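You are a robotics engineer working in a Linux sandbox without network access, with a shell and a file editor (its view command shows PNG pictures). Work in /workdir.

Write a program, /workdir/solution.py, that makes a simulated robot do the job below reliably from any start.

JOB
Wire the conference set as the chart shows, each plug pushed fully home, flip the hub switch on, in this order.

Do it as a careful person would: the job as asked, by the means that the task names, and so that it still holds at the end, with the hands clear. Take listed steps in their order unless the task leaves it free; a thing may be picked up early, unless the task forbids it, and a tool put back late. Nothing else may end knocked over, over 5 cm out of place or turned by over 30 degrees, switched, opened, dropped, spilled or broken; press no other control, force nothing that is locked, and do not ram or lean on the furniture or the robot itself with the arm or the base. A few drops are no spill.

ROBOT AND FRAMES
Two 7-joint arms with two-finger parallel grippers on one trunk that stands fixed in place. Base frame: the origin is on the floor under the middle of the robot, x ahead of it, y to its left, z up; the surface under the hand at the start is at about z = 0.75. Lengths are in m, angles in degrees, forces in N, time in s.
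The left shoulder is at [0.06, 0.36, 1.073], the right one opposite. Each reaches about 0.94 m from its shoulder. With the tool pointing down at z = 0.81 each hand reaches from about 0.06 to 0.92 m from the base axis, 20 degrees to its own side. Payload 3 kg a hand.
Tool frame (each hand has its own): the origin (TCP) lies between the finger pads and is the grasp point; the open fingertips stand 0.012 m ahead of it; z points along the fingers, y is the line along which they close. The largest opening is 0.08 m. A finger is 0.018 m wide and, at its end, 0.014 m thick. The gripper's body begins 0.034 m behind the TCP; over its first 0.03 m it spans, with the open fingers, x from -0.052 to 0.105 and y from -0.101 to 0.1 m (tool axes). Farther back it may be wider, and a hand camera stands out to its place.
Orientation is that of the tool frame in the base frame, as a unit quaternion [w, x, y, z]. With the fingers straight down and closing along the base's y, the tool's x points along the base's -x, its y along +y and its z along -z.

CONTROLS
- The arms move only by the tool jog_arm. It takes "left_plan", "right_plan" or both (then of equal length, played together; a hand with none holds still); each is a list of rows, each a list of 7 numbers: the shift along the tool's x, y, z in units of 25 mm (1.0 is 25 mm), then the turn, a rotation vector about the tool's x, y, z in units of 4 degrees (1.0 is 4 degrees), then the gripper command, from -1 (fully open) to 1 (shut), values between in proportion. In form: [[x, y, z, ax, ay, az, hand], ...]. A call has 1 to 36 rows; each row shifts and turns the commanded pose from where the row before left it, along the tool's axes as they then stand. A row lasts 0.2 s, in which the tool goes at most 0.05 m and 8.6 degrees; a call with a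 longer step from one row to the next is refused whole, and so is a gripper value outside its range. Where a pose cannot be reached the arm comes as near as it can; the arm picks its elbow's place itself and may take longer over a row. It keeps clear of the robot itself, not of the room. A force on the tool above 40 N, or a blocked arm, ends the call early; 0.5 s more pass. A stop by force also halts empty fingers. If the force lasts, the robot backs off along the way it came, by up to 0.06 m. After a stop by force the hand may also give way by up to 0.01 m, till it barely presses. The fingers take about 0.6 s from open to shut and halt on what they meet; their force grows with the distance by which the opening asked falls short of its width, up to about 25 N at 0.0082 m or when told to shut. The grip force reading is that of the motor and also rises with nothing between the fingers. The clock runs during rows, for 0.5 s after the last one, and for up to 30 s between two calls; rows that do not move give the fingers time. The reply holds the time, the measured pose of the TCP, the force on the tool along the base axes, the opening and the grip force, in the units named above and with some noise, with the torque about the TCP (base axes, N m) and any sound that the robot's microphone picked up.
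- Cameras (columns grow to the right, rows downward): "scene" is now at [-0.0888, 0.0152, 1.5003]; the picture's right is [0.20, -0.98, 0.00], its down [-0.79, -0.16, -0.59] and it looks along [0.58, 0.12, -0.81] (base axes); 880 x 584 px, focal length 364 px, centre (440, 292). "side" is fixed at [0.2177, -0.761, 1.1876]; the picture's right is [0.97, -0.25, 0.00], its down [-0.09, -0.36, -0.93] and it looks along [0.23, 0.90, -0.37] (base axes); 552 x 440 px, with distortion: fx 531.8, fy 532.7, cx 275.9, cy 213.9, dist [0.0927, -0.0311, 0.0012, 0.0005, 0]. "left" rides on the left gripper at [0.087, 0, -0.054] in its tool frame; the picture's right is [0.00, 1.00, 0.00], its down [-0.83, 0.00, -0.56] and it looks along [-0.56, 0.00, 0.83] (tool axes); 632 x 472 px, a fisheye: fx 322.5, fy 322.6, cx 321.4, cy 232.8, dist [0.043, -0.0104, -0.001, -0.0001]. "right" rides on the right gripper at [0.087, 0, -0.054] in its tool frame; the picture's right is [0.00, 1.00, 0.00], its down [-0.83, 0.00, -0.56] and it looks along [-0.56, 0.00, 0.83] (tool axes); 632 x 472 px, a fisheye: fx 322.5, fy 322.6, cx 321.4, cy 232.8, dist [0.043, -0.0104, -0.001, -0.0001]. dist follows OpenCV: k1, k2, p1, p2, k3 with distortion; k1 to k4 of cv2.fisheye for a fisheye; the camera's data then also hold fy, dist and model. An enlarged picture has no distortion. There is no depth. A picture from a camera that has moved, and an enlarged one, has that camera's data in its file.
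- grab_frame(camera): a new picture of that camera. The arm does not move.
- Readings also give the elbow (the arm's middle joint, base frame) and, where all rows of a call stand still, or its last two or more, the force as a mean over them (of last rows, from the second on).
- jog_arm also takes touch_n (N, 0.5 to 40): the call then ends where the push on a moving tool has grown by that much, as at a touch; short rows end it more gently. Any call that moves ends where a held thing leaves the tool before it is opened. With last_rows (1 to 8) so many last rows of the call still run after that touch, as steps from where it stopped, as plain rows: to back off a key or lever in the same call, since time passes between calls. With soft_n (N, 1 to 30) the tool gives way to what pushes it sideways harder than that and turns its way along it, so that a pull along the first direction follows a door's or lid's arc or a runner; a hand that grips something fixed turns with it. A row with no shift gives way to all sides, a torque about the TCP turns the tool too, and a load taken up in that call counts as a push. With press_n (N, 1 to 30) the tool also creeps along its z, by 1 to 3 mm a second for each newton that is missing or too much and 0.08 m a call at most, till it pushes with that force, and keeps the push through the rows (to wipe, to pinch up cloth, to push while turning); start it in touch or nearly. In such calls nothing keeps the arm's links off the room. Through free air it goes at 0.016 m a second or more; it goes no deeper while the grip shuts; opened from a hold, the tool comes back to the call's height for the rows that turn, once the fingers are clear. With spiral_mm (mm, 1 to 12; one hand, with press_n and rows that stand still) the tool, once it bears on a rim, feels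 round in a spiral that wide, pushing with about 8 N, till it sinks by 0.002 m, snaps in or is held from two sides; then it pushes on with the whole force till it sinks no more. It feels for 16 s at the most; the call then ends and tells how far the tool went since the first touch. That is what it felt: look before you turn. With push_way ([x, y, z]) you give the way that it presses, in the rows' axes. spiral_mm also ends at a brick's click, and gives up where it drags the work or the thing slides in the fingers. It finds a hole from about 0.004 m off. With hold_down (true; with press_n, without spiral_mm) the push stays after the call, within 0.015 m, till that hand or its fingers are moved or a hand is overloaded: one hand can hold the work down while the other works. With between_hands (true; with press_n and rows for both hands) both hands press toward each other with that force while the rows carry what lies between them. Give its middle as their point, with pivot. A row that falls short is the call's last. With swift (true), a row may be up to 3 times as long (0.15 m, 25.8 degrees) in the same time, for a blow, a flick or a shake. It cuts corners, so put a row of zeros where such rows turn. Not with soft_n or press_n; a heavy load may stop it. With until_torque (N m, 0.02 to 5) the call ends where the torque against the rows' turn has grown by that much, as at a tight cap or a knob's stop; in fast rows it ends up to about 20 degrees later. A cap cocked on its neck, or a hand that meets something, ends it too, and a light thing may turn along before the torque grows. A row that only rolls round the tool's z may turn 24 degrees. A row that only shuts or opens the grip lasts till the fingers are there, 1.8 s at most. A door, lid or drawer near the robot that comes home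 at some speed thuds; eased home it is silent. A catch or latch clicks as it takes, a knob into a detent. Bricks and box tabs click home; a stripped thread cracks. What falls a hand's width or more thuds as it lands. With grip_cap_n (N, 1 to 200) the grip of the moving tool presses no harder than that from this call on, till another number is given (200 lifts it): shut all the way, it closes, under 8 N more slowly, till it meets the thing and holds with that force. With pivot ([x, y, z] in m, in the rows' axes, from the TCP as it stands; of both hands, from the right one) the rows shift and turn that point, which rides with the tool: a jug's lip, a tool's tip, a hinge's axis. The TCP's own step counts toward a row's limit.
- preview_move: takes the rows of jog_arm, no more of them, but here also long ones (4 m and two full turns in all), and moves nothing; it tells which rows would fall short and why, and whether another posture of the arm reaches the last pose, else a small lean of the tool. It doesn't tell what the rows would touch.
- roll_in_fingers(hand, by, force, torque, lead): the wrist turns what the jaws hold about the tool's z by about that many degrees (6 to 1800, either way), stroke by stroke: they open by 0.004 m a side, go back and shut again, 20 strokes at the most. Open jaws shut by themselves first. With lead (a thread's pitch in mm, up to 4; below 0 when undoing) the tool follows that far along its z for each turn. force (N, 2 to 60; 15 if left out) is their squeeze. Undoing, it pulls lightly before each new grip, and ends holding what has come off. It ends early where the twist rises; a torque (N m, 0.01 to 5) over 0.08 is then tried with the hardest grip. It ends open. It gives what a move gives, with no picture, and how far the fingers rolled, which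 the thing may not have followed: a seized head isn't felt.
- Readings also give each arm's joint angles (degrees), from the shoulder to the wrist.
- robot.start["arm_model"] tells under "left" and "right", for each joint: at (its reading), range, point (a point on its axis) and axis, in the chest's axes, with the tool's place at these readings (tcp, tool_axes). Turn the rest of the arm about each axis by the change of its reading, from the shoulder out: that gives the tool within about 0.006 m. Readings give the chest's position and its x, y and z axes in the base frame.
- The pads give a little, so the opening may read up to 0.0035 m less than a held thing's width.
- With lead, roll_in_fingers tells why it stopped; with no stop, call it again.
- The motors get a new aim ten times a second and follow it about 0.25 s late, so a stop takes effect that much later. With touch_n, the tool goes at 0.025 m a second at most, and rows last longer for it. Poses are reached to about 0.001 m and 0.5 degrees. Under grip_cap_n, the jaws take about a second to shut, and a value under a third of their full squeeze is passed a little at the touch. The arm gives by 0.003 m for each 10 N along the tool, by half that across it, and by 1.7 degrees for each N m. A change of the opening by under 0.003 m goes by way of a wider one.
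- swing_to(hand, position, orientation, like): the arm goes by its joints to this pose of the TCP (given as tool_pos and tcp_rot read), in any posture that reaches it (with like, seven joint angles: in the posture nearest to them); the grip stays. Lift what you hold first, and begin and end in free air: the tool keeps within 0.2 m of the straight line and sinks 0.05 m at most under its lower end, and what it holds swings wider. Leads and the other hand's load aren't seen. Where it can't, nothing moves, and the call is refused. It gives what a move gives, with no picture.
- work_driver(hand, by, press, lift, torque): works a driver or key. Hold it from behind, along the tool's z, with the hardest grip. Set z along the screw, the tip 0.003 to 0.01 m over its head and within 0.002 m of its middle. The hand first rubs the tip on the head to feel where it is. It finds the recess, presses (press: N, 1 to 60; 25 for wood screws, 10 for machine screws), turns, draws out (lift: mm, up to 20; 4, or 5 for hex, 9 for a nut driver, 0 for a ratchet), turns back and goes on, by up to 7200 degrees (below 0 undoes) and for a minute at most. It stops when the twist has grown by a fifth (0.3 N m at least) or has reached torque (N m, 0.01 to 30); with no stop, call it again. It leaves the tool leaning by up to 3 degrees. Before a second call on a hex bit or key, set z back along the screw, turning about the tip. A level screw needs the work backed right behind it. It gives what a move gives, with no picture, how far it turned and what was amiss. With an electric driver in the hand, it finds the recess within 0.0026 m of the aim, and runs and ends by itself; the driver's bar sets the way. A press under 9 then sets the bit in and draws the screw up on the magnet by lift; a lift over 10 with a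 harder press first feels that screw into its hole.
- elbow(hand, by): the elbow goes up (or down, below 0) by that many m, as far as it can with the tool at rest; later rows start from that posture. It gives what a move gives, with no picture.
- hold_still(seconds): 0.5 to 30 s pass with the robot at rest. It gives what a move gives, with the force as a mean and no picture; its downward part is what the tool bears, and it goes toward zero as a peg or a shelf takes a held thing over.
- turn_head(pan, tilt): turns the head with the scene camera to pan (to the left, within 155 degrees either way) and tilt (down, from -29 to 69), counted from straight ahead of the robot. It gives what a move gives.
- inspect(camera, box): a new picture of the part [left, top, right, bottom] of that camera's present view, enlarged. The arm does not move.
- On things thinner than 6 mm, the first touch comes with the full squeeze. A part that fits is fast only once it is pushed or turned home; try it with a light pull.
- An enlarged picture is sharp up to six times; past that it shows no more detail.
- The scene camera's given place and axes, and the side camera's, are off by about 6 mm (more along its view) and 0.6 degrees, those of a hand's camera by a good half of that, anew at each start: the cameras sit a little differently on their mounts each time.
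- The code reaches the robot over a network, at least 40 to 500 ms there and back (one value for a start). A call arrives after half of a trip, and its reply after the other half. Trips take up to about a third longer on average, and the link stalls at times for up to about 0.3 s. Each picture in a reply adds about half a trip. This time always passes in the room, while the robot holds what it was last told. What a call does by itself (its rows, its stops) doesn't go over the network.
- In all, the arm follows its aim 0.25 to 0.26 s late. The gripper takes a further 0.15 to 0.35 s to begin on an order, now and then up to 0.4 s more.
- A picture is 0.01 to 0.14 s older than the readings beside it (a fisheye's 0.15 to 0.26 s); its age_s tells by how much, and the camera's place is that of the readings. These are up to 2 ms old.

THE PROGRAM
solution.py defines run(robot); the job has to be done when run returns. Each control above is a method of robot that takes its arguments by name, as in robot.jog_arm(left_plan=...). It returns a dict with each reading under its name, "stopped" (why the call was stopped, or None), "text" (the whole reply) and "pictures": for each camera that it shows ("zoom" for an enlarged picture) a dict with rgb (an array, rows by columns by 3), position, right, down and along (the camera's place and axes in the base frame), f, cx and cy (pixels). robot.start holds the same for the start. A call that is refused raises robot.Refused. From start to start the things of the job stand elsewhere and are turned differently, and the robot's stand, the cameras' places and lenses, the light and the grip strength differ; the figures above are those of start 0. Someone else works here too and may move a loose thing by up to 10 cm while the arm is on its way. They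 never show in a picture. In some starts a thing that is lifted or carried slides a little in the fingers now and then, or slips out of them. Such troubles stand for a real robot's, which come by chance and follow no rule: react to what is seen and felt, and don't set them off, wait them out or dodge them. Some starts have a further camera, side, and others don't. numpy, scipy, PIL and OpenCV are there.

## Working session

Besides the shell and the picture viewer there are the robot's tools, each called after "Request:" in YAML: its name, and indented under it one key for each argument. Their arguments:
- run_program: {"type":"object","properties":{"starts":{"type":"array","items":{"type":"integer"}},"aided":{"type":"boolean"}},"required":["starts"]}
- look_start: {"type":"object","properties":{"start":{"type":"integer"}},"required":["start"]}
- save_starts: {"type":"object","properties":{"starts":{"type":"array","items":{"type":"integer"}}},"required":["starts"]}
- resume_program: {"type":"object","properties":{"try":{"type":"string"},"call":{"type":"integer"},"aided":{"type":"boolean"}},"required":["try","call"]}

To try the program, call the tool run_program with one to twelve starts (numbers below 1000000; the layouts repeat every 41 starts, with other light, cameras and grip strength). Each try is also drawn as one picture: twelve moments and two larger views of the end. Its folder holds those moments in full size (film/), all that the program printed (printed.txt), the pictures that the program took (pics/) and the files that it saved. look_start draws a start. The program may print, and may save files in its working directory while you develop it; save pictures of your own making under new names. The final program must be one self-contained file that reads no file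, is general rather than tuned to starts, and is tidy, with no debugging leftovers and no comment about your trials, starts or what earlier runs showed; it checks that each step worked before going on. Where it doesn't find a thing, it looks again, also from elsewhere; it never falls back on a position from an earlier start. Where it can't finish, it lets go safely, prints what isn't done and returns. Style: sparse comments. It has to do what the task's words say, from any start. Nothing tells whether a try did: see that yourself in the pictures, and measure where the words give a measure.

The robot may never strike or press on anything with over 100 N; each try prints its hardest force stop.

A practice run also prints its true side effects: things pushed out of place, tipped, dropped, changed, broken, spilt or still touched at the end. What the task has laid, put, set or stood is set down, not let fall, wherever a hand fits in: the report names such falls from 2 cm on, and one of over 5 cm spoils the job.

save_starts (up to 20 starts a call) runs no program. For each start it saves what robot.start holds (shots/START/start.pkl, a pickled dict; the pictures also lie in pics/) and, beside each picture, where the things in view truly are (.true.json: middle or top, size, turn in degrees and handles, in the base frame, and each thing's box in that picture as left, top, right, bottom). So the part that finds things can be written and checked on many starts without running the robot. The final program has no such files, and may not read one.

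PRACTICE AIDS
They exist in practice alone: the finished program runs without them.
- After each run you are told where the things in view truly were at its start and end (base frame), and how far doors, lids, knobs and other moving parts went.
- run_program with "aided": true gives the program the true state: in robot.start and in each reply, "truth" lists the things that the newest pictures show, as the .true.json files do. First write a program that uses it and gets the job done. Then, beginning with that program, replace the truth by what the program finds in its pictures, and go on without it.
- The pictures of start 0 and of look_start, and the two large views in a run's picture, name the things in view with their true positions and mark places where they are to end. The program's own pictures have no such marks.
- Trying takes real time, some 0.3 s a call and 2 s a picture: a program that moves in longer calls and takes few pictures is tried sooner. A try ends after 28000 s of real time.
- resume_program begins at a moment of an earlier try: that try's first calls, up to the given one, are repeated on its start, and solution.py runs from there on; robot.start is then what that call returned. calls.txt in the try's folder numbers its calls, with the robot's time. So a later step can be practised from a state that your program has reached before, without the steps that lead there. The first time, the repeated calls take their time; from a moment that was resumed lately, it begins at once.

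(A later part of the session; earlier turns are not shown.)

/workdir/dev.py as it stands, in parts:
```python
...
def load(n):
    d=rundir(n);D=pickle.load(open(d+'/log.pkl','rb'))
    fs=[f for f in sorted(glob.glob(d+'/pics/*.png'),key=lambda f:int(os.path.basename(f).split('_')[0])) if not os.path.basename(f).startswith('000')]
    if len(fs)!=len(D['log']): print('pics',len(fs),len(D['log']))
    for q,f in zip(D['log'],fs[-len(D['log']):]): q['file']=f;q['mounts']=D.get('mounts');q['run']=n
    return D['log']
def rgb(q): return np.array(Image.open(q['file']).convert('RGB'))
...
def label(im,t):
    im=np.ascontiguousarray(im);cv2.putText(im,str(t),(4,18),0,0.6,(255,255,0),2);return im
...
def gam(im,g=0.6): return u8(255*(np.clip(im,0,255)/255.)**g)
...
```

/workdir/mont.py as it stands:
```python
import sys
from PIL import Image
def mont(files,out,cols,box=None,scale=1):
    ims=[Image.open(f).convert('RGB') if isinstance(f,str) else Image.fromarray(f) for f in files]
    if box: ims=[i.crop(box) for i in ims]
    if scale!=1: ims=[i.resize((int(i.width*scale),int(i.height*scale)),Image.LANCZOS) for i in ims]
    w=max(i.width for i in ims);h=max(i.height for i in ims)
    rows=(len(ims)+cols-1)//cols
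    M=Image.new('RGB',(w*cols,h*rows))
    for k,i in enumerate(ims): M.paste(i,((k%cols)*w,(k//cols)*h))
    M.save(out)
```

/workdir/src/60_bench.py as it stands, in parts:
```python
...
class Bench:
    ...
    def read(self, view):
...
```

```bash
cd /workdir && cat src/10_base.py src/50_arm.py src/70_plan.py
```

```text
"""Wires the conference set lead by lead, checks every plug, then switches the hub on."""
from collections import Counter, namedtuple
from copy import copy
from itertools import product

import cv2
import numpy as np
from scipy import ndimage
from scipy.optimize import least_squares
from scipy.sparse import coo_matrix
from scipy.sparse.csgraph import dijkstra
from scipy.spatial.transform import Rotation

MM = 0.001
TABLE = 0.75
UP = np.array([0.0, 0.0, 1.0])
SOCKET_HEIGHT = 32 * MM
HUB_PITCH = 38 * MM

# Sizes in mm. The chart gives each lead the sockets of its own colour; slot counts leftward from the hub's middle.
Kind = namedtuple("Kind", "slot width height pin hole")
KINDS = {
    "black": Kind(2, 12, 12, 9, (3.3,)),
    "white": Kind(1, 17, 10, 9, (6.6, 2.9)),
    "red": Kind(0, 12, 12, 14, (2.3,)),
    "blue": Kind(-1, 12, 12, 14, (2.3,)),
    "green": Kind(-2, 16, 13, 13, (6.5, 4.7)),
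}
HALF_BODY = 14 * MM
PLUG_RADIUS = 36 * MM
LEAD_LENGTH = 0.51

# A plug (middle of its body), a socket (middle of its mouth) or the power block (middle of its top).
Sighting = namedtuple("Sighting", "point yaw score")


def heading(yaw):
    return np.array([np.cos(np.radians(yaw)), np.sin(np.radians(yaw)), 0.0])


def bearing(way):
    return np.degrees(np.arctan2(way[1], way[0]))


def wrap(angle):
    return (angle + 180) % 360 - 180


def frame(yaw, pitch=0.0, roll=0.0):
    """Axes ahead, left and up of a thing; pitch raises its nose."""
    return Rotation.from_euler("ZYX", [yaw, -pitch, roll], degrees=True).as_matrix()


def tool_axes(yaw=0.0, pitch=0.0):
    """Fingers down with the camera behind them; pitch leans the fingers ahead."""
    return frame(yaw, pitch) @ np.diag([-1.0, 1.0, -1.0])


def at_height(point, z):
    return np.array([point[0], point[1], z])


def box_corners(xs, ys, zs):
    return np.array([(x, y, z) for x in xs for y in ys for z in zs], float)


class View:
    """A picture with the place and the axes (right, down, along) of its camera."""

    def __init__(self, picture, position=None, axes=None):
        self.picture = picture
        self.rgb = picture["rgb"].astype(np.float32)
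        self.position = np.asarray(picture["position"] if position is None else position, float)
        self.axes = np.column_stack([picture[k] for k in ("right", "down", "along")]) if axes is None else axes
        self.focal = np.array([picture["f"], picture.get("fy", picture["f"])])
        self.centre = np.array([picture["cx"], picture["cy"]]) - 0.5
        self.clear = np.pad(np.ones(np.array(self.rgb.shape[:2]) - 2, np.float32), 1)

    def project(self, points):
        return self.to_pixels((np.asarray(points) - self.position) @ self.axes)

    def to_pixels(self, local):
        if self.picture.get("model") == "fisheye":
            radius = np.linalg.norm(local[..., :2], axis=-1, keepdims=True) + 1e-12
            angle = np.arctan2(radius, local[..., 2:])
            bent = angle * (1 + sum(k * angle ** (2 * i + 2) for i, k in enumerate(self.picture["dist"])))
            return self.centre + self.focal * local[..., :2] * bent / radius
        return self.centre + self.focal * local[..., :2] / np.maximum(local[..., 2:], 1e-3)

    def at_pixels(self, pixels, image=None):
        grid = np.clip(pixels, -1e4, 1e4).astype(np.float32)
        return cv2.remap(self.rgb if image is None else image, grid[..., 0], grid[..., 1], cv2.INTER_LINEAR,
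                         borderMode=cv2.BORDER_REPLICATE)

    def sample(self, points, cell):
        """Colours at a grid of points that lie `cell` apart."""
        reach = np.linalg.norm(points.reshape(-1, 3).mean(0) - self.position)
        blur = 0.4 * cell * self.focal[0] / reach
        return self.at_pixels(self.project(points), cv2.GaussianBlur(self.rgb, (0, 0), blur) if blur > 0.5 else None)

    def shows(self, points):
        pixels = np.clip(self.project(points), 0, np.array(self.clear.shape[::-1]) - 1).round().astype(int)
        return self.clear[pixels[..., 1], pixels[..., 0]] > 0

    def hide(self, corners):
        outline = cv2.convexHull(np.clip(self.project(corners), -1e4, 1e4).astype(np.int32))
        cv2.fillConvexPoly(self.clear, outline, 0)

    def slide_to(self, point, z):
        """The point at height z that is seen in the same direction."""
        ray = point - self.position
        return self.position + ray * (z - self.position[2]) / ray[..., 2:]


def tones(rgb):
    """Log brightness and two colour axes, which shade leaves nearly alone."""
    total = rgb.sum(-1) + 24
    return np.stack([np.log(total), 2.5 * (rgb[..., 0] - rgb[..., 1]) / total,
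                     1.5 * (2 * rgb[..., 2] - rgb[..., 0] - rgb[..., 1]) / total], -1).astype(np.float32)


def strongest(response, offsets):
    """Place and height of the peak in each row."""
    rows = np.arange(len(response))
    best = np.clip(response.argmax(1), 1, len(offsets) - 2)
    low, mid, high = (response[rows, best + k] for k in (-1, 0, 1))
    shift = np.clip(0.5 * (high - low) / np.maximum(2 * mid - low - high, 1e-6), -1, 1)
    return offsets[best] + shift * (offsets[1] - offsets[0]), mid


def slopes(view, image, pixels, normals, span):
    """Slope of the image along each normal, within span pixels of its point."""
    offsets = np.arange(-span - 1, span + 1.01, 0.5)
    tangents = normals[:, ::-1] * [1, -1]
    lines = pixels[:, None] + offsets[:, None] * normals[:, None]
    values = np.mean([view.at_pixels(lines + k * tangents[:, None], image) for k in (-2, -1, 0, 1, 2)], axis=0)
    return 2 * ndimage.gaussian_filter1d(values, 2.0, axis=1, order=1, mode="nearest"), offsets


def pixel_normals(start, end):
    along = end - start
    return along[:, ::-1] * [1, -1] / (np.linalg.norm(along, axis=1, keepdims=True) + 1e-9)


class Arm:
    """One arm with its gripper and camera; keeps track of the commanded pose."""

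    def __init__(self, robot, side):
        self.robot, self.side = robot, side
        self.sign = 1 if side == "left" else -1
        self.reply = robot.start
        self.aim, self.aim_axes = self.position, self.axes
        self.width = self.opening
        self.mount = MOUNT_PLACE, MOUNT_AXES
        self.linkage = Linkage(robot.start["arm_model"][side], robot.start["chest position"])
        self.table, self.felt_table = TABLE, False
        self.snapped = False

    @property
    def position(self):
        return np.array(self.reply[self.side + "_tool_pos"])

    @property
    def axes(self):
        return Rotation.from_quat(np.roll(self.reply[self.side + "_tcp_rot"], -1)).as_matrix()

    @property
    def force(self):
        return np.array(self.reply[self.side + "_wrist_force"])

    @property
    def opening(self):
        return self.reply[self.side + "_opening"]

    @property
    def joints(self):
        return np.array(self.reply[self.side + "_joint angles"])

    def follow(self, path, width=None, step=0.04, still=0, **options):
        """Goes through the poses (place, axes); tells whether it got to the end."""
        if width is not None:
            self.width = width
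        grip = float(np.clip(1 - self.width / 0.04, -1, 1))
        rows = []
        for place, axes in between([(self.aim, self.aim_axes)] + path, step):
            turn = Rotation.from_matrix(self.aim_axes.T @ axes).as_rotvec(degrees=True)
            rows.append([*(self.aim_axes.T @ (place - self.aim) / 0.025).tolist(), *(turn / 4).tolist(), grip])
            self.aim, self.aim_axes = place, axes
        rows += [[0, 0, 0, 0, 0, 0, grip]] * still
        for first in range(0, len(rows), 36):
            self.reply = self.robot.jog_arm(**{self.side + "_plan": rows[first:first + 36]}, **options)
            self.snapped |= "snap" in self.reply["text"]
            if self.reply["stopped"]:
                break
        if self.reply["stopped"] or "out of reach" in self.reply["text"]:
            self.aim, self.aim_axes = self.position, self.axes
        return not self.reply["stopped"]

    def swing(self, place, axes, posture, splits=2):
        """Goes to a pose by the joints; a way that is refused is taken in halves."""
        turn = Rotation.from_matrix([self.aim_axes, axes])
        try:
            self.reply = self.robot.swing_to(hand=self.side, position=place.tolist(), like=posture.tolist(),
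                                             orientation=np.roll(turn[1].as_quat(), 1).tolist())
        except self.robot.Refused:
            if not splits:
                return self.go(place, axes)
            return (self.swing((self.aim + place) / 2, turn.mean().as_matrix(), (self.joints + posture) / 2, splits - 1)
                    and self.swing(place, axes, posture, splits - 1))
        self.aim, self.aim_axes = (self.position, self.axes) if self.reply["stopped"] else (place, axes)
        return not self.reply["stopped"]

    def go(self, place, axes=None, **options):
        return self.follow([(np.asarray(place, float), self.aim_axes if axes is None else axes)], **options)

    def shift(self, by, **options):
        return self.go(self.aim + by, **options)

    def set_width(self, width):
        self.follow([], width=width, still=1)

    def settle(self, place, free):
        """Trims the measured place toward the wanted one; an error along `free` doesn't count."""
        for _ in range(2):
            error = place - self.position
            error -= free * (error @ free)
            if np.linalg.norm(error) > MM:
                self.shift(0.7 * error)

    def view_of(self, picture):
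        axes = View(picture).axes @ MOUNT_AXES.T
        view = View(picture, self.position + axes @ self.mount[0], axes @ self.mount[1])
        inner = self.opening / 2 / MM
        parts = [box_corners((-10, 10), (inner - 1, inner + 15), (-7, 11)),
                 np.vstack([box_corners((-10, 10), (inner + 7, inner + 16), [-6]),
                            box_corners((-11.5, 11.5), (inner + 14, inner + 27), (-21, -36))])]
        for part in parts + [p * [1, -1, 1] for p in parts] + [box_corners((-80, 20), (-100, 100), (-33, -50))]:
            view.hide(self.position + part @ axes.T * MM)
        return view

    def look(self, point=None, radius=None):
        if point is None:
            return self.view_of(self.robot.grab_frame(camera=self.side)["pictures"][self.side])
        whole = View(self.robot.start["pictures"][self.side], self.position + self.axes @ self.mount[0],
                     self.axes @ self.mount[1])
        half = whole.focal[0] * np.arctan(radius / np.linalg.norm(point - whole.position))
        return self.view_of(zoom(self.robot, self.side, whole, whole.project(point) + [[-half], [half]]))

    def calibrate(self):
        mount = fit_mount(self.look(self.position, self.opening / 2 + 0.022).picture, self.opening)
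        self.mount = mount or self.mount
        return mount is not None


def zoom(robot, camera, whole, pixels):
    size = np.array(whole.rgb.shape[1::-1])
    low = np.clip(pixels.min(0), 0, size - 30)
    high = np.clip(pixels.max(0), low + 30, size)
    return robot.inspect(camera=camera, box=[int(v) for v in (*low, *high)])["pictures"]["zoom"]


REACH = 0.78
CRAMPED = 0.335
SNAGGED = 6
CARRY_HEIGHT = TABLE + 0.075
SAFE_HEIGHT = TABLE + 0.23
# The hand leans back from tall devices, and then holds a plug farther behind its front.
HOLDS = {0: 18 * MM, 8: 22 * MM, 14: 24 * MM, 20: 26 * MM, 25: 30 * MM}

# place and axes are the tool's, hold is its place from the plug's front; without a socket the plug is only moved.
Grip = namedtuple("Grip", "arm colour socket place axes pitch width hold style posture", defaults=[None])
# Paths that draw a lead out by its cable till it hangs free, and that lay it down again.
Tow = namedtuple("Tow", "arm cable draw lay posture")


def hand_points(width):
    """Points on the fingers, the gripper's body with its box and its camera, and the wrist, in the tool frame."""
    inner = width / 2 / MM
    turn = np.arange(8) * np.pi / 4
    return MM * np.vstack([
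        box_corners((-9, 9), (-inner - 14, inner + 14), (10, -6)),
        box_corners((-11, 11), (-inner - 26, inner + 26), [-21]),
        *(box_corners((-30 + abs(y) / 13, 0, 30 - abs(y) / 13), [y], (-34, -60, -100)) for y in np.linspace(-104, 104, 15)),
        box_corners([-52], (-21, 0, 21), (-48, -69, -90)),
        box_corners((70, 105), (-25, 0, 25), (-42, -70)),
        [(48 * np.cos(t), 48 * np.sin(t), z) for t in turn for z in (-125, -170)]])


def clearance(bench, place, axes, width, near=0.27, plugs=True):
    points = place + hand_points(width) @ axes.T
    gaps = [bench.wall - points[:, 1].max()]
    for origin, box_axes, box in bench.solids(plugs):
        if np.linalg.norm(origin[:2] - place[:2]) < near:
            beyond = np.abs((points - origin) @ box_axes - box.mean(1)) - np.ptp(box, axis=1) / 2
            gaps.append(beyond.max(1).min())
    return min(gaps)


def stretch(arm, point, yaw, pitch):
    """How far out the wrist is for this pose; infinite where the last joint can't turn so far."""
    out = point - 0.2 * tool_axes(yaw, pitch)[:, 2] - [0.06, 0.36 * arm.sign, 0]
    twist = arm.sign * (yaw - bearing(out))
    return np.hypot(out[0], out[1]) if -190 < twist < 105 and abs(yaw) < 150 else np.inf


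def backed_off(bench, place, axes):
    """The place, drawn away from the wall and the devices till the hand has room."""
    place = np.minimum(place, [np.inf, bench.wall - 0.115, np.inf])
    for _ in range(12):
        place[0] -= 5 * MM * (clearance(bench, place, axes, 0.02) < 0.01)
    return place


def lift_path(bench, grip):
    """Up, and round till the plug faces ahead."""
    raised, ahead = at_height(grip.place, CARRY_HEIGHT), tool_axes(0, grip.pitch)
    return [(grip.place + 5 * MM * UP, grip.axes), (raised, grip.axes),
            (backed_off(bench, np.minimum(raised, [0.49, 1, 1]), ahead), ahead)]


def sight_path(bench, grip, socket, side):
    """To where the hand camera sees a socket past the held plug."""
    axes = tool_axes(0, grip.pitch)
    place = backed_off(bench, at_height(socket.point + [-0.064, 0.045 * side, 0], TABLE + (110 + grip.pitch) * MM), axes)
    return [(place - [0.025, 0, 0.01 + grip.pitch * MM], axes), (place, axes)]


def near_side(bench, grip, socket):
    return 1 if grip.place[1] > socket.point[1] and socket.point[1] < bench.wall - 0.16 else -1


def entry_path(grip, socket):
    """To where the held plug's pin stands just before a socket."""
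    way, axes = heading(socket.yaw), tool_axes(socket.yaw, grip.pitch)
    start = socket.point + frame(socket.yaw) @ grip.hold - (KINDS[grip.colour].pin + 5) * MM * way
    return [(start - 0.01 * way + 0.025 * UP, axes), (start, axes)]


def from_above(path):
    return [(at_height(path[0][0], SAFE_HEIGHT), path[0][1])] + path


def route(bench, grip):
    """The poses that a grip commits the arm to."""
    path = [(grip.place, grip.axes)] + lift_path(bench, grip)
    if grip.socket:
        path += sight_path(bench, grip, grip.socket, near_side(bench, grip, grip.socket)) + entry_path(grip, grip.socket)
    return from_above(path)


def find_strands(bench, view, colour, plug, drift):
    """Points near a plug where both views allow a strand that the fingers must not catch."""
    grid = level_grid(plug.point, 0, 0.09, 0.09, MM)
    shares = lead_shares(view, grid, MM)
    axes, kind = frame(plug.yaw), KINDS[colour]
    local = level_grid(np.array([-0.01, 0, 0]), 0, 0.04, 0.04, 2 * MM).reshape(-1, 3)

    def seen(other, height):
        points = at_height(plug.point, TABLE + height * MM) + local @ axes.T
        share = on_grid(shares[other], grid, view.slide_to(points, plug.point[2]))
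        return (share > 0.5) & (bench.cable_at(other, points - drift) > 0.5), points

    own = np.abs(local[:, 1]) < (kind.width / 2 + 8) * MM
    top = (np.abs(local[:, 1]) < (kind.width / 2 - 1) * MM) & (np.abs(local[:, 0]) < HALF_BODY)
    strands = []
    for other in KINDS:
        if other == colour:
            here, points = seen(other, 3)
            strands.append(points[here & ~own])
            continue
        highest = 32 if len(bench.open_ends(other)) < 2 else 14 if (seen(other, kind.height)[0] & top).sum() > 3 else 2
        for height in range(2, highest + 1, 6):
            here, points = seen(other, height)
            room = bench.hub.point[0] - points[:, 0]
            strands.append(points[here & (height <= np.interp(room, [0.1, 0.2], [32, 14]))
                                  & (height >= np.interp(room, [0.05, 0.11], [20, 0]) * (highest > 14))])
    bodies = box_corners(*(np.arange(-h, h + 1, 2) * MM for h in (20, 6, 4)))
    strands += [other.point + drift + bodies @ frame(other.yaw).T for plugs in bench.loose.values() for other in plugs
                if 0.012 < np.linalg.norm(other.point + drift - plug.point) < 0.13]
    return np.vstack(strands)


def snagging(strands, place, axes, width):
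    """Cost of the strands that the fingers would straddle or press down on coming to this place."""
    local = np.abs((strands - place) @ axes[:, :2]) / MM
    near = ramp(local[:, 0], 13, 9) * (strands[:, 2] > place[2] - 13.5 * MM)
    beyond = local[:, 1] - width / 2 / MM
    return 12 * np.tanh((near * ramp(beyond, 3, 0)).sum() / 4) + 3 * np.tanh((near * ramp(beyond, 17, 13)).sum() / 60)


def seating_cost(bench, arm, colour, end, pitch):
    """How badly the hand, leaning so, fits in once the plug is home and has pushed the device back to the rail."""
    socket, pushed = bench.socket(colour, end), copy(bench)
    socket, pushed.devices = socket._replace(point=np.r_[bench.rear, socket.point[1:]]), dict(bench.devices)
    pushed.set_socket(colour, end, socket)
    seat = socket.point - HOLDS[pitch] * heading(socket.yaw) + 9 * MM * UP
    out = stretch(arm, seat, socket.yaw, pitch)
    own, others = (clearance(pushed, seat, tool_axes(socket.yaw, pitch), 0.01, near) for near in (0.05, 0.27))
    if out > REACH or own < MM:
        return np.inf
    return 2 * out + 3 * ramp(others, 6 * MM, 0) + 3 * ramp(others, 0, -20 * MM)


def grip_poses(bench, arm, colour, plug, end):
    """Cost and grip for each way of setting the fingers on a plug that the room allows."""
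    kind = KINDS[colour]
    uses = [(8, None, pitch) for pitch in (0, 8, 20)]
    uses += [(seating_cost(bench, arm, colour, end, pitch), bench.socket(colour, end), pitch) for pitch in HOLDS if end]
    for (cost, goal, pitch), turn, roll in product(uses, (0, -10, 10, -20, 20), (0, -8, 8)):
        yaw, slant, tilt = wrap(plug.yaw + turn), np.radians(abs(turn)), np.sin(np.radians(abs(roll)))
        width = (kind.width + 7 + 18 * np.sin(slant)) / np.cos(slant) * MM
        upright = frame(yaw, 0, roll)
        axes = upright @ tool_axes(0, pitch)
        height = tip_depth(pitch) + (width / 2 + 0.01) * tilt
        middle = at_height(plug.point + (HALF_BODY - HOLDS[pitch]) * heading(plug.yaw), arm.table + kind.height / 2 * MM)
        place = middle + upright[:, 2] * (arm.table + height - middle[2]) / upright[2, 2]
        out = stretch(arm, place, yaw, pitch)
        if cost < np.inf and out < REACH and (gap := clearance(bench, place, axes, width)) > 0:
            hold = np.array([-HOLDS[pitch], 0, height - (kind.height + kind.width * tilt) / 2 * MM])
            yield (cost + pitch / 15 + abs(turn) / 8 + abs(roll) / 5 + 4 * ramp(gap, 8 * MM, -2 * MM) + out,
                   Grip(arm, colour, goal, place, axes, pitch, width, hold, (goal is None, pitch, turn)))


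def tip_depth(pitch):
    """How far the fingertips stand below the tool's origin."""
    return (12.3 * np.cos(np.radians(pitch)) + 8 * np.sin(np.radians(pitch))) * MM


def best_grip(bench, arms, colour, plug, end, tried, strands=np.empty((0, 3))):
    """The cheapest grip that catches no other strand; None if there is none."""
    options = [(cost + snag + 2.5 * tried[grip.style] + 2 * tried[grip.socket is None], grip)
               for arm in arms for cost, grip in grip_poses(bench, arm, colour, plug, end)
               if (snag := snagging(strands, grip.place, grip.axes, grip.width)) < SNAGGED]
    postures, best, least = {}, None, np.inf
    for cost, grip in sorted(options, key=lambda option: option[0]):
        if cost > least:
            break
        if (grip.arm, grip.style) not in postures:
            postures[grip.arm, grip.style] = grip.arm.linkage.easiest_posture(route(bench, grip), bench.wall)
        strain, posture = postures[grip.arm, grip.style]
        if cost + strain < least:
            best, least = grip._replace(posture=posture), cost + strain
    return best


def boot_hold(pitch):
    """How far behind a plug's front the fingers close on its boot."""
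    return (42 + pitch / 6) * MM


def boot_grip(bench, arms, colour, end):
    """The most upright grip behind a seated plug that leaves the hand room to push it."""
    socket, width = bench.socket(colour, end), (KINDS[colour].width + 7) * MM
    arm = arms[int(socket.point[1] < bench.middle + 0.12)]
    for pitch in (0, 8, 14, 20, 25):
        place = at_height(socket.point - boot_hold(pitch) * heading(socket.yaw), arm.table + SOCKET_HEIGHT + 3 * MM)
        axes = tool_axes(socket.yaw, pitch)
        if clearance(bench, place + [8 * MM, 0, 0], axes, width, plugs=False) > 2 * MM or pitch == 25:
            strain, posture = arm.linkage.easiest_posture(from_above([(place, axes)]), bench.wall)
            if strain < np.inf:
                return Grip(arm, colour, socket, place, axes, pitch, width, None, None, posture)
    return None


def next_end(bench, colour):
    """Which end to wire with which plug, so that the lead neither crosses itself nor covers its other plug."""
    ends, plugs = bench.open_ends(colour), bench.loose[colour]
    if len(ends) == 1 or len(plugs) == 1:
        return ends[0], plugs[0]
    ends.sort(key=lambda end: bench.socket(colour, end).point[1])
    plugs = sorted(plugs, key=lambda plug: plug.point[1])
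    spans = [side * (bench.socket(colour, end).point[1] - other.point[1])
             for side, end, other in zip((-1, 1), ends, plugs[::-1])]
    first = np.argmin(spans) if min(spans) > 0.06 else np.argmax(spans)
    return ends[first], plugs[first]


def crowding(bench, colour, points):
    """From 0 where fingers have room around these points to 1 where other leads lie on them."""
    others = sum(mask for other, mask in bench.cables.items() if other != colour)
    return ramp(on_grid(ndimage.distance_transform_edt(others == 0) * BENCH_CELL, bench.grid, points), 0.04, 0)


def free_spot(bench, grip, wanted):
    """A place near the wanted one where a held plug can lie with room for the fingers."""
    spots = box_corners(np.arange(0.39, 0.481, 0.01), wanted[1] + np.arange(-0.08, 0.081, 0.01), [TABLE])
    costs = 0.3 * crowding(bench, grip.colour, spots[:, None] + np.outer([-0.01, 0, 0.01], heading(0))).mean(1)
    costs += np.linalg.norm((spots - wanted)[:, :2], axis=1)
    costs += [stretch(grip.arm, spot, 0, grip.pitch) > REACH or spot[1] > bench.wall - 0.12 for spot in spots]
    return spots[costs.argmin()]
```

```bash
cd /workdir && cat dev.py src/rec.py t2.py tr.sh build.sh mkres.py
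```

```text
import pickle,time,glob,os,sys,json
from PIL import Image
from mont import mont
for f in sorted(glob.glob('src/[0-9]*.py')): exec(compile(open(f).read(),f,'exec'))
np.set_printoptions(precision=4,suppress=True,linewidth=200)
def rundir(n): return sorted(glob.glob('runs/%03d_*'%n))[0] if isinstance(n,int) else n
def load(n):
    d=rundir(n);D=pickle.load(open(d+'/log.pkl','rb'))
    fs=[f for f in sorted(glob.glob(d+'/pics/*.png'),key=lambda f:int(os.path.basename(f).split('_')[0])) if not os.path.basename(f).startswith('000')]
    if len(fs)!=len(D['log']): print('pics',len(fs),len(D['log']))
    for q,f in zip(D['log'],fs[-len(D['log']):]): q['file']=f;q['mounts']=D.get('mounts');q['run']=n
    return D['log']
def rgb(q): return np.array(Image.open(q['file']).convert('RGB'))
def view(q):
    p=dict(q['pic'],rgb=rgb(q));h=q['cam']
    if h not in('left','right'): return View(p)
    R=View(p).axes@MOUNT_AXES.T;m=q['mounts'][h]
    return View(p,np.array(q['read'][h+'_tool_pos'])+R@m[0],R@m[1])
def label(im,t):
    im=np.ascontiguousarray(im);cv2.putText(im,str(t),(4,18),0,0.6,(255,255,0),2);return im
def show(Q,cols=4,scale=0.7,out='v/a.png'):
    mont([label(rgb(q),'%s %s'%(q['n'],q['tag'])) for q in Q],out,cols,scale=scale)
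def shot(s): return pickle.load(open('shots/%d/start.pkl'%s,'rb'))
def start_view(S,h):
    p=S['pictures'][h];m=fit_mount(p,S[h+'_opening']) or (MOUNT_PLACE,MOUNT_AXES)
    R=View(p).axes@MOUNT_AXES.T
    return View(p,np.array(S[h+'_tool_pos'])+R@m[0],R@m[1])
def u8(im,g=1): return np.ascontiguousarray(np.clip(im*g,0,255).astype(np.uint8))
def true_plugs(T,c):
    out=[]
    for t in T or []:
        if t['name']==c+' plug':
            yaw=wrap(t['yaw']+90);k=KINDS[c]
            out.append(Sighting(np.array(t['centre'])-(k.pin-9)/2*MM*heading(yaw),yaw,t.get('tilt')))
    return out
def fake_arm(q):
    h=q['cam'];a=Arm.__new__(Arm);a.side=h;a.reply=q['read'];a.mount=q['mounts'][h];return a
def view(q):
    p=dict(q['pic'],rgb=rgb(q))
    return fake_arm(q).view_of(p) if q['cam'] in('left','right') else View(p)
def gam(im,g=0.6): return u8(255*(np.clip(im,0,255)/255.)**g)
def shim(sh): return u8(np.stack([sh['white']+sh['red']+0.6*sh['black'],sh['white']+sh['green']+0.6*sh['black'],sh['white']+sh['blue']],-1)[::-1,::-1],255)
def scenes(r,lo=0,hi=9999,cols=3,w=500,out='v/a.png',tags=('look','prepare')):
    Q=[q for q in load(r) if q['cam']=='scene' and q['pic']['f']>500 and lo<=q['n']<=hi]
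    mont([label(cv2.resize(gam(rgb(q)),None,fx=w/rgb(q).shape[1],fy=w/rgb(q).shape[1],interpolation=cv2.INTER_AREA)[int(w*0.1):],'%s %s'%(q['n'],q['tag'])) for q in Q],out,cols)
def bench_at(run,n):
    d=glob.glob('runs/%s*'%run)[0];L=load(d);D=pickle.load(open(d+'/log.pkl','rb'))
    q=[q for q in L if q['cam']=='scene' and q['pic']['f']>500 and q['n']<=n][-1]
    b=Bench(None);S=[s for s in D.get('states',[]) if s[0]<=n]
    if S and S[-1][3]:
        s=S[-1];b.plugged=set(s[1]);b.camera_error=s[2];b.hub=Sighting(*s[3]);b.devices={c:Sighting(*v) for c,v in s[4].items()}
    b.read(b.head_view(dict(q['pic'],rgb=rgb(q)),b.camera_error));b.truth=q['truth']
    return b
def bench_im(b,s=1):
    im=b.view.sample(b.grid,BENCH_CELL);im=gam(im*100/np.median(im))[::-1,::-1]
    im=cv2.resize(im,None,fx=s,fy=s,interpolation=cv2.INTER_AREA)
    px=lambda p:((b.grid[-1,-1]-p)[...,1::-1]/BENCH_CELL*s).round().astype(np.int32)
    return im,px


import pickle, time, sys, traceback
np.set_printoptions(precision=4,suppress=True,linewidth=200)
LIMIT_S=1000;LIMIT_BAD=4
class Abort(Exception): pass
class Rec:
    def __init__(s,robot):
        s.r=robot;s.start=robot.start;s.Refused=robot.Refused;s.last=robot.start;s.log=[];s.n=0;s.t0=time.time();s.moves=[];s.out=open('trace.txt','w');s.states=[];s.grip=None;s.bad=0
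    def note(s,*a): print(*a,file=s.out,flush=True)
    def __getattr__(s,name):
        def f(**kw):
            fr=sys._getframe(1);tag='';col=''
            while fr:
                if isinstance(fr.f_locals.get('self'),Job):
                    if not tag and fr.f_code.co_name!='w': tag=fr.f_code.co_name
                    if not col and fr.f_code.co_name in('wire_lead','press_home'): col=fr.f_locals['colour']
                fr=fr.f_back
            if s.last['clock']-s.start['clock']>LIMIT_S or s.bad>=LIMIT_BAD: raise Abort()
            try: r=getattr(s.r,name)(**kw);s.n+=1
            except s.Refused as e: s.note('   > refused',name,e);print('REFUSED',s.n,name,str(e)[:100]);raise
            if 'clock' in r and 'left_tool_pos' in r:
                s.last=r;s.moves.append((s.n,name,kw,{k:v for k,v in r.items() if k not in('pictures','truth')}))
                if name in('jog_arm','swing_to'):
                    h=kw.get('hand') or ('left' if 'left_plan' in kw else 'right')
                    extra=[l[:150] for l in r['text'].split('\n') if not l.startswith(('left_','right_','chest','head','clock','stops so','left joints','right joints'))]
                    extra=[('touch' if 'as much as was asked' in l else l) for l in extra]
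                    s.note('#%d'%s.n,r['clock'],h[0],tag,(np.array(r[h+'_tool_pos'])*1000).round(1),'F',r[h+'_wrist_force'],'w',r[h+'_opening'],'%s e%d'%(np.round(r[h+'_joint angles']).astype(int),r[h+'_elbow'][1]*1000) if tag in('rest','sight_socket','hover','wire_end','') or 'press_n' in kw else '',np.round(kw['like']).astype(int) if tag=='hover' and 'like' in kw else '',*extra)
                    if tag=='press_home' and 'snap' in r['text']: print('[RESNAP',s.n,col,end='] ')
                    if r['stopped'] and 'touch' not in extra and 'press_n' not in kw: print('[STOP',s.n,tag,r['stopped'][31:76].replace('the force on the tool passed its',''),end='] ');s.bad+=0.5*('held' not in r['stopped'])
            for c,p in r.get('pictures',{}).items():
                s.log.append(dict(n=s.n,cam=kw.get('camera'),tag=tag+' '+col,pic={k:v for k,v in p.items() if k!='rgb'},truth=r.get('truth'),grip=s.grip,read={k:v for k,v in s.last.items() if k not in('pictures','truth','text','arm_model')}))
            return r
        return f
def brief(x):
    if isinstance(x,Grip): return 'Grip(%s %s yaw %.0f p%d roll %.0f style %s hold %s)'%(x.arm.side[0],(x.place[:2]*1000).round(),np.degrees(np.arctan2(-x.axes[0,1],x.axes[1,1])),x.pitch,np.degrees(x.axes[2,1]),x.style,None if x.hold is None else (x.hold*1000).round(1))
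    if isinstance(x,Tow): return 'Tow(%s %s)'%(x.arm.side[0],[(*(p*1000).round().astype(int).tolist(),round(bearing(-a[:,0]))) for p,a in x.draw+x.lay])
    if isinstance(x,Sighting): return 'S(%s %.1f %.2f)'%((x.point[:2]*1000).round(1),x.yaw,x.score)
    return str(x)[:100]
REC=None
def traced(f):
    def w(*a,**k):
        r=f(*a,**k);REC.note('   >',f.__name__,*[x for x in a if isinstance(x,str)],brief(r))
        if f.__name__=='pick_up':
            REC.bad+=0.7*(r is None);REC.grip=r and tuple(r._replace(arm=r.arm.side,socket=r.socket and tuple(r.socket)))
            print('%d:%s%s'%(REC.n,a[1][:3],'-' if r is None else '~relay' if r.socket is None else ''),end=' ')
        if f.__name__=='pin_is_in': print('.',end='')
        if f.__name__=='push_in': print('in' if r else 'FAIL',end=' | ');REC.bad+=0.6*(not r)
        if f.__name__=='pull_out': print('%d:pull-%s%s'%(REC.n,a[1][:3],'' if r else '-FAIL'),end=' ');REC.bad+=0.6*(not r)
        if f.__name__ in('push_by_boot','lay_down','fetch_block'): print(f.__name__,end=' ')
        return r
    return w
for _n in ('best_grip','fit_plug','find_socket','best_tow','fit_cable','boot_grip','find_slider','find_block'): globals()[_n]=traced(globals()[_n])
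for _n in ('pick_up','push_in','pull_out','press_home','pin_is_in','push_by_boot','lay_down','fetch_block'): setattr(Job,_n,traced(getattr(Job,_n)))
_look=Bench.look
def _l(b):
    _look(b);REC.note('   > bench',REC.n,'plugged',len(b.plugged),'empty',len(b.empty),{c:[brief(p) for p in b.loose[c]] for c in KINDS if b.loose[c]} if 0 else [len(b.loose[c]) for c in KINDS])
    REC.states.append((REC.n,set(b.plugged),b.camera_error,b.hub and tuple(b.hub),{c:tuple(s) for c,s in b.devices.items()}))
Bench.look=_l
def run(robot):
    global REC
    REC=Rec(robot);job=Job(REC)
    try:
        dev_work(job) if 'dev_work' in globals() else job.work()
        job.finish();job.report()
    except Abort: print('ABORT')
    except Exception: traceback.print_exc(file=sys.stdout)
    pickle.dump(dict(log=REC.log,moves=REC.moves,states=REC.states,mounts={a.side:a.mount for a in job.arms}),open('log.pkl','wb'));print('clock',REC.last['clock'],'calls',REC.n)
exec(open('dev.py').read())
S=shot(2)
class FR: start=S
def mkbench(mid=0.013,x=0.59):
    b=Bench(None);b.hub=Sighting(np.array([x,mid,0.782]),0,1)
    for c,y in dict(black=.39,white=.29,red=.18,blue=-.17,green=-.31).items(): b.devices[c]=Sighting(np.array([x,mid+y,0.782]),0,1)
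    return b
arms=[Arm(FR,'left'),Arm(FR,'right')]
if __name__=='__main__':
  for c,end,pts in (('green','device',product((0.40,0.44,0.5),(-0.35,-0.25,-0.15))),('white','device',product((0.40,0.52),(-0.2,-0.05,0.1))),('green','hub',product((0.40,0.52),(-0.3,))),('blue','device',product((0.40,0.52),(0.3,0.1)))):
    for x,y in pts:
        o=[];t=time.time()
        for yaw in (-35,-10,10,35):
            b=mkbench();g=best_grip(b,arms,c,Sighting(np.array([x,y,0.756]),yaw,1),end,Counter())
            o.append('None' if g is None else '%s p%d t%d %s %.2f %s'%(g.arm.side[0],g.pitch,g.style[3],'S' if g.socket else 'tow' if g.hold is None else 'relay',g.arm.linkage.ease(g.posture,route(b,g),0.53),g.posture[[0,2,4,5]].round().astype(int)))
        print(c,end,x,y,*o,'%.1fs'%(time.time()-t),sep=' | ')
#!/bin/bash
# tr.sh rundir from to
awk -v a=$2 -v b=$3 '/^#/{n=substr($1,2)+0} n>=a && n<=b' runs/$1*/trace.txt | sed -E 's/the (left|right) tool went since the first touch:/went/; s/stopped in row ([0-9]+) \((left|right) hand\):/row\1/; s/the force on the tool passed its limit at/LIMIT/; s/; the commanded pose.*//; s/\(the readings.*//; s/it sank and bears again, or is held from two sides/sank/; s/hardest press of base, trunk or arm so far:/HP/; s/ +/ /g' | cut -c1-200
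#!/bin/sh
# build.sh final | build.sh dev [extra.py]
cd /workdir
if [ "$1" = final ]; then cat src/[0-9]*.py > solution.py; else cat src/[0-9]*.py src/rec.py $2 > solution.py; fi
python -c "import solution"
# mkres.py run call -> prints source of restore(job)
import pickle,sys,glob,numpy as np
D=pickle.load(open(glob.glob('runs/%s*'%sys.argv[1])[0]+'/log.pkl','rb'));n=int(sys.argv[2])
s=[s for s in D['states'] if s[0]<=n][-1]
import base64
print('''
def restore(job):
    import base64
    s,m=pickle.loads(base64.b64decode(%r))
    b=job.bench;b.plugged=set(s[1]);b.camera_error=s[2];b.hub=Sighting(*s[3]);b.devices={c:Sighting(*v) for c,v in s[4].items()}
    for a in job.arms: a.mount=m[a.side]
'''%base64.b64encode(pickle.dumps((s,D['mounts']))))
```

```bash
cd /workdir && ls runs/019*/ runs/019*/film | head -40; python - <<'E'
exec(open('dev.py').read())
L=load(19)
Q=[q for q in L if 112<=q['n']<=142]
print([(q['n'],q['cam']) for q in Q])
mont([label(cv2.resize(gam(rgb(q)),(640,int(640*rgb(q).shape[0]/rgb(q).shape[1]))),'%s %s'%(q['n'],q['tag'])) for q in Q[:6]],'v/a.png',2)
E
```

```text
runs/019_start53/:
calls.txt
film
film.png
log.pkl
pics
printed.txt
solution.py
trace.txt

runs/019_start53/film:
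00_0s.png
01_16s.png
02_44s.png
03_62s.png
04_88s.png
05_118s.png
06_151s.png
07_181s.png
08_230s.png
09_278s.png
10_350s.png
11_401s.png
[(113, 'scene'), (116, 'left'), (130, 'scene'), (132, 'left'), (135, 'right'), (138, 'left'), (141, 'right')]
```

View /workdir/v/a.png

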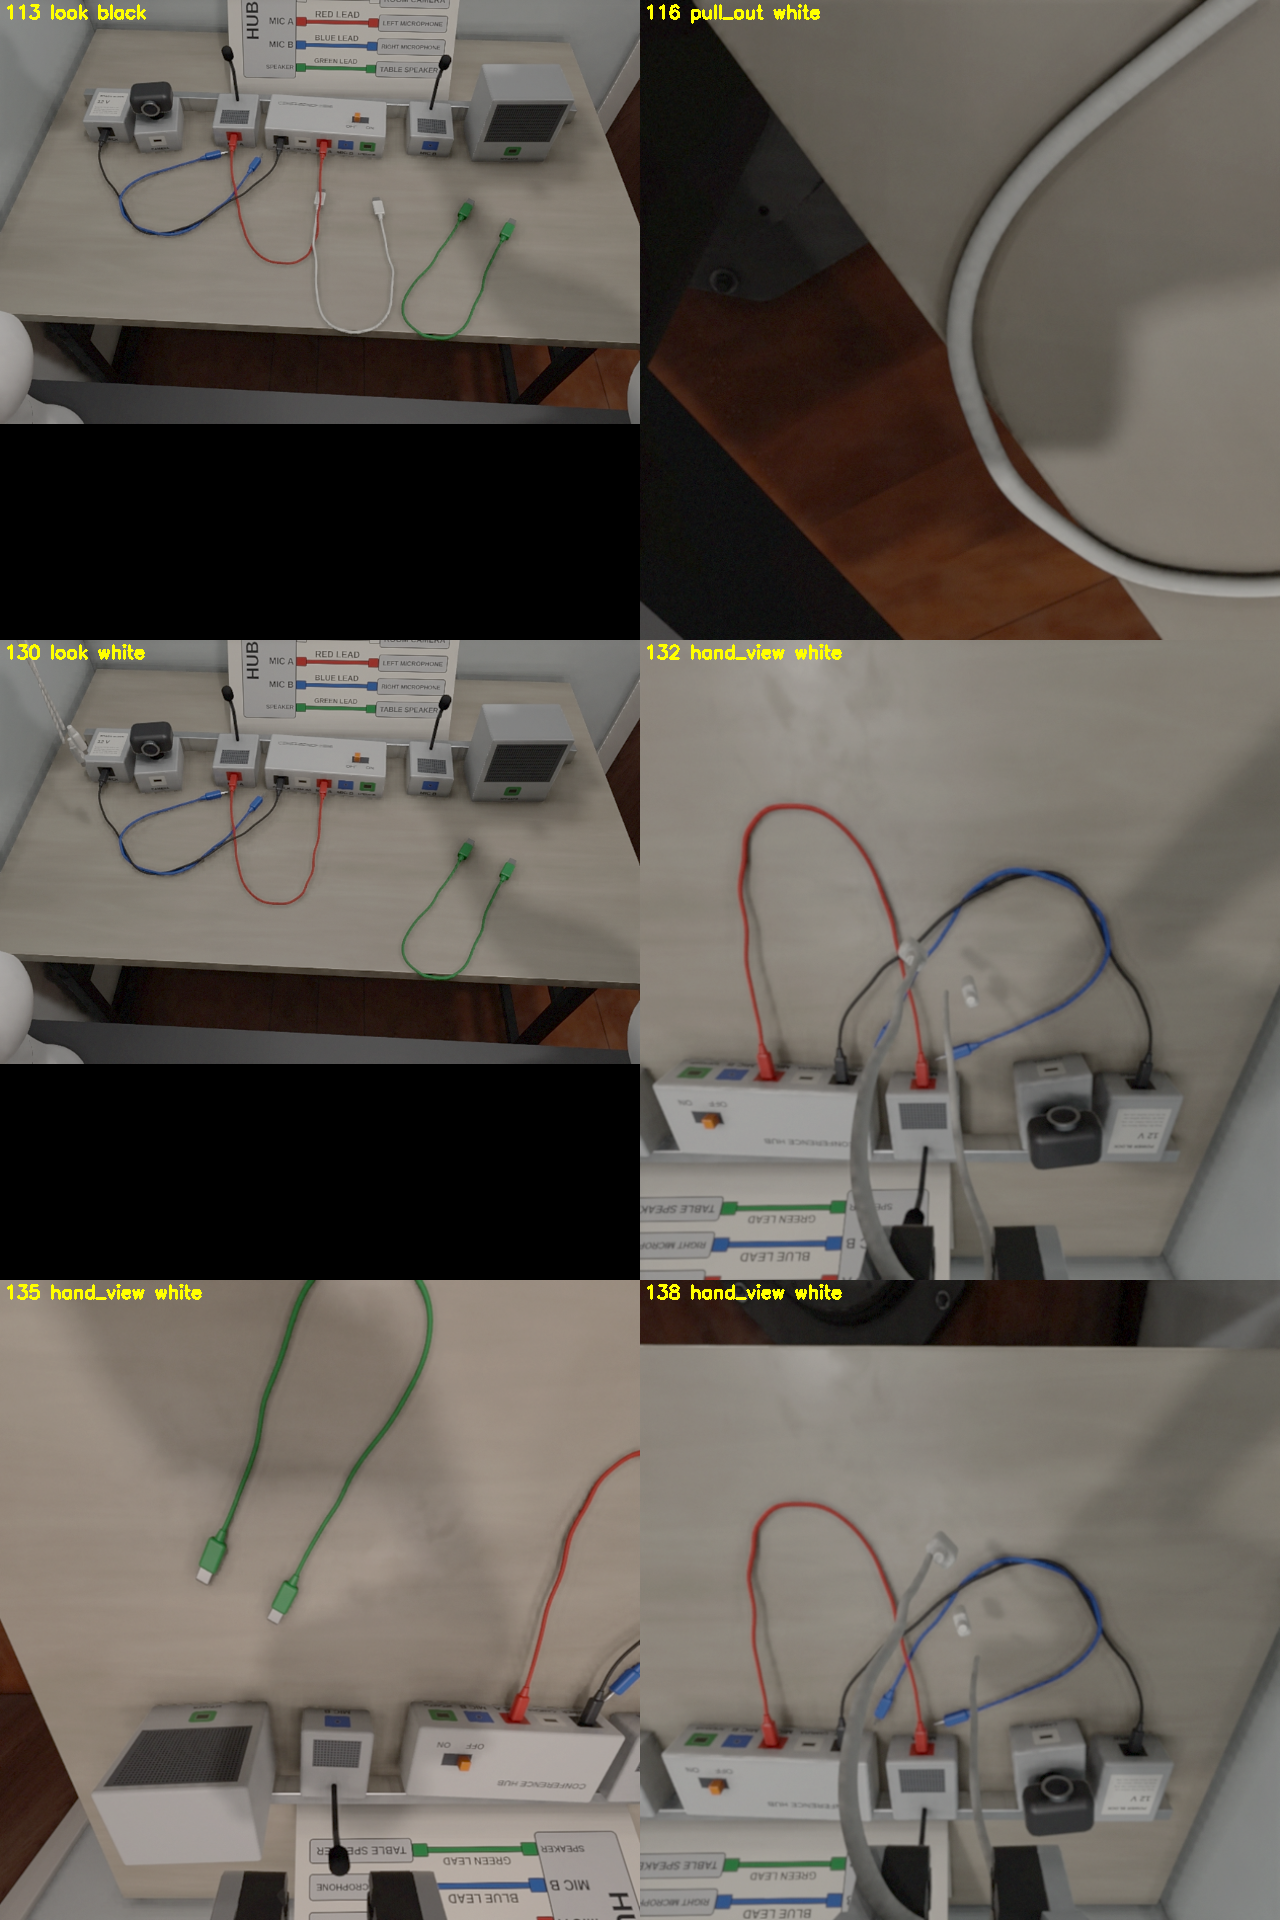

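```bash
cd /workdir && python - <<'E'
exec(open('dev.py').read())
fs=['runs/019_start53/film/08_230s.png','runs/019_start53/film/09_278s.png']
ims=[np.array(Image.open(f).convert('RGB')) for f in fs]
print([i.shape for i in ims])
mont(ims,'v/a.png',1)
E
```

```text
[(400, 640, 3), (400, 640, 3)]
```

View /workdir/v/a.png

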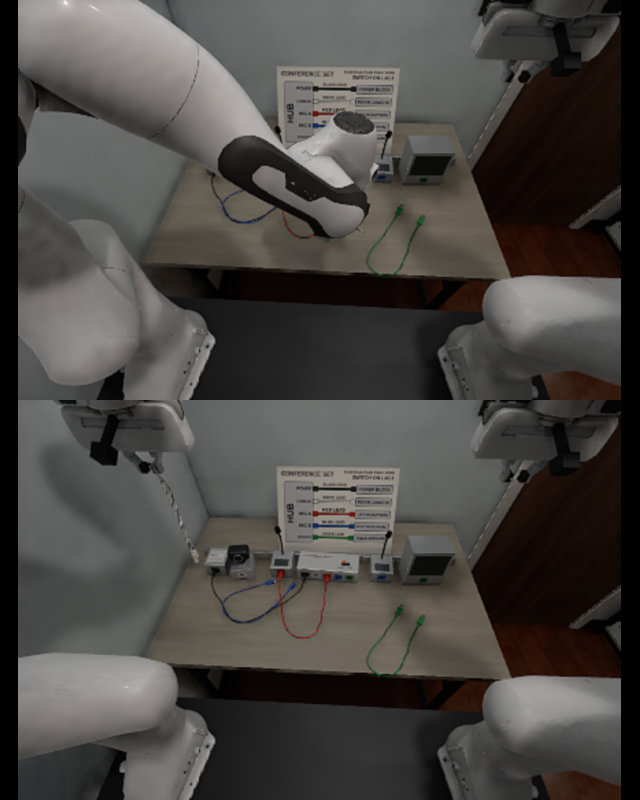

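```bash
cd /workdir && python - <<'E'
exec(open('dev.py').read())
a=np.array(Image.open('start0/pics/000_left.png').convert('RGB'))
b=np.array(Image.open('start0/pics/000_side.png').convert('RGB'))
c=np.array(Image.open('runs/019_start53/film.png').convert('RGB'))
print(a.shape,b.shape,c.shape)
d=np.array(Image.open('runs/019_start53/film/09_278s.png').convert('RGB'))[20:180,90:250]
mont([gam(a),gam(b),cv2.resize(gam(d),None,fx=4,fy=4,interpolation=cv2.INTER_CUBIC)],'v/a.png',3)
E
```

```text
(472, 632, 3) (440, 552, 3) (1000, 1280, 3)
```

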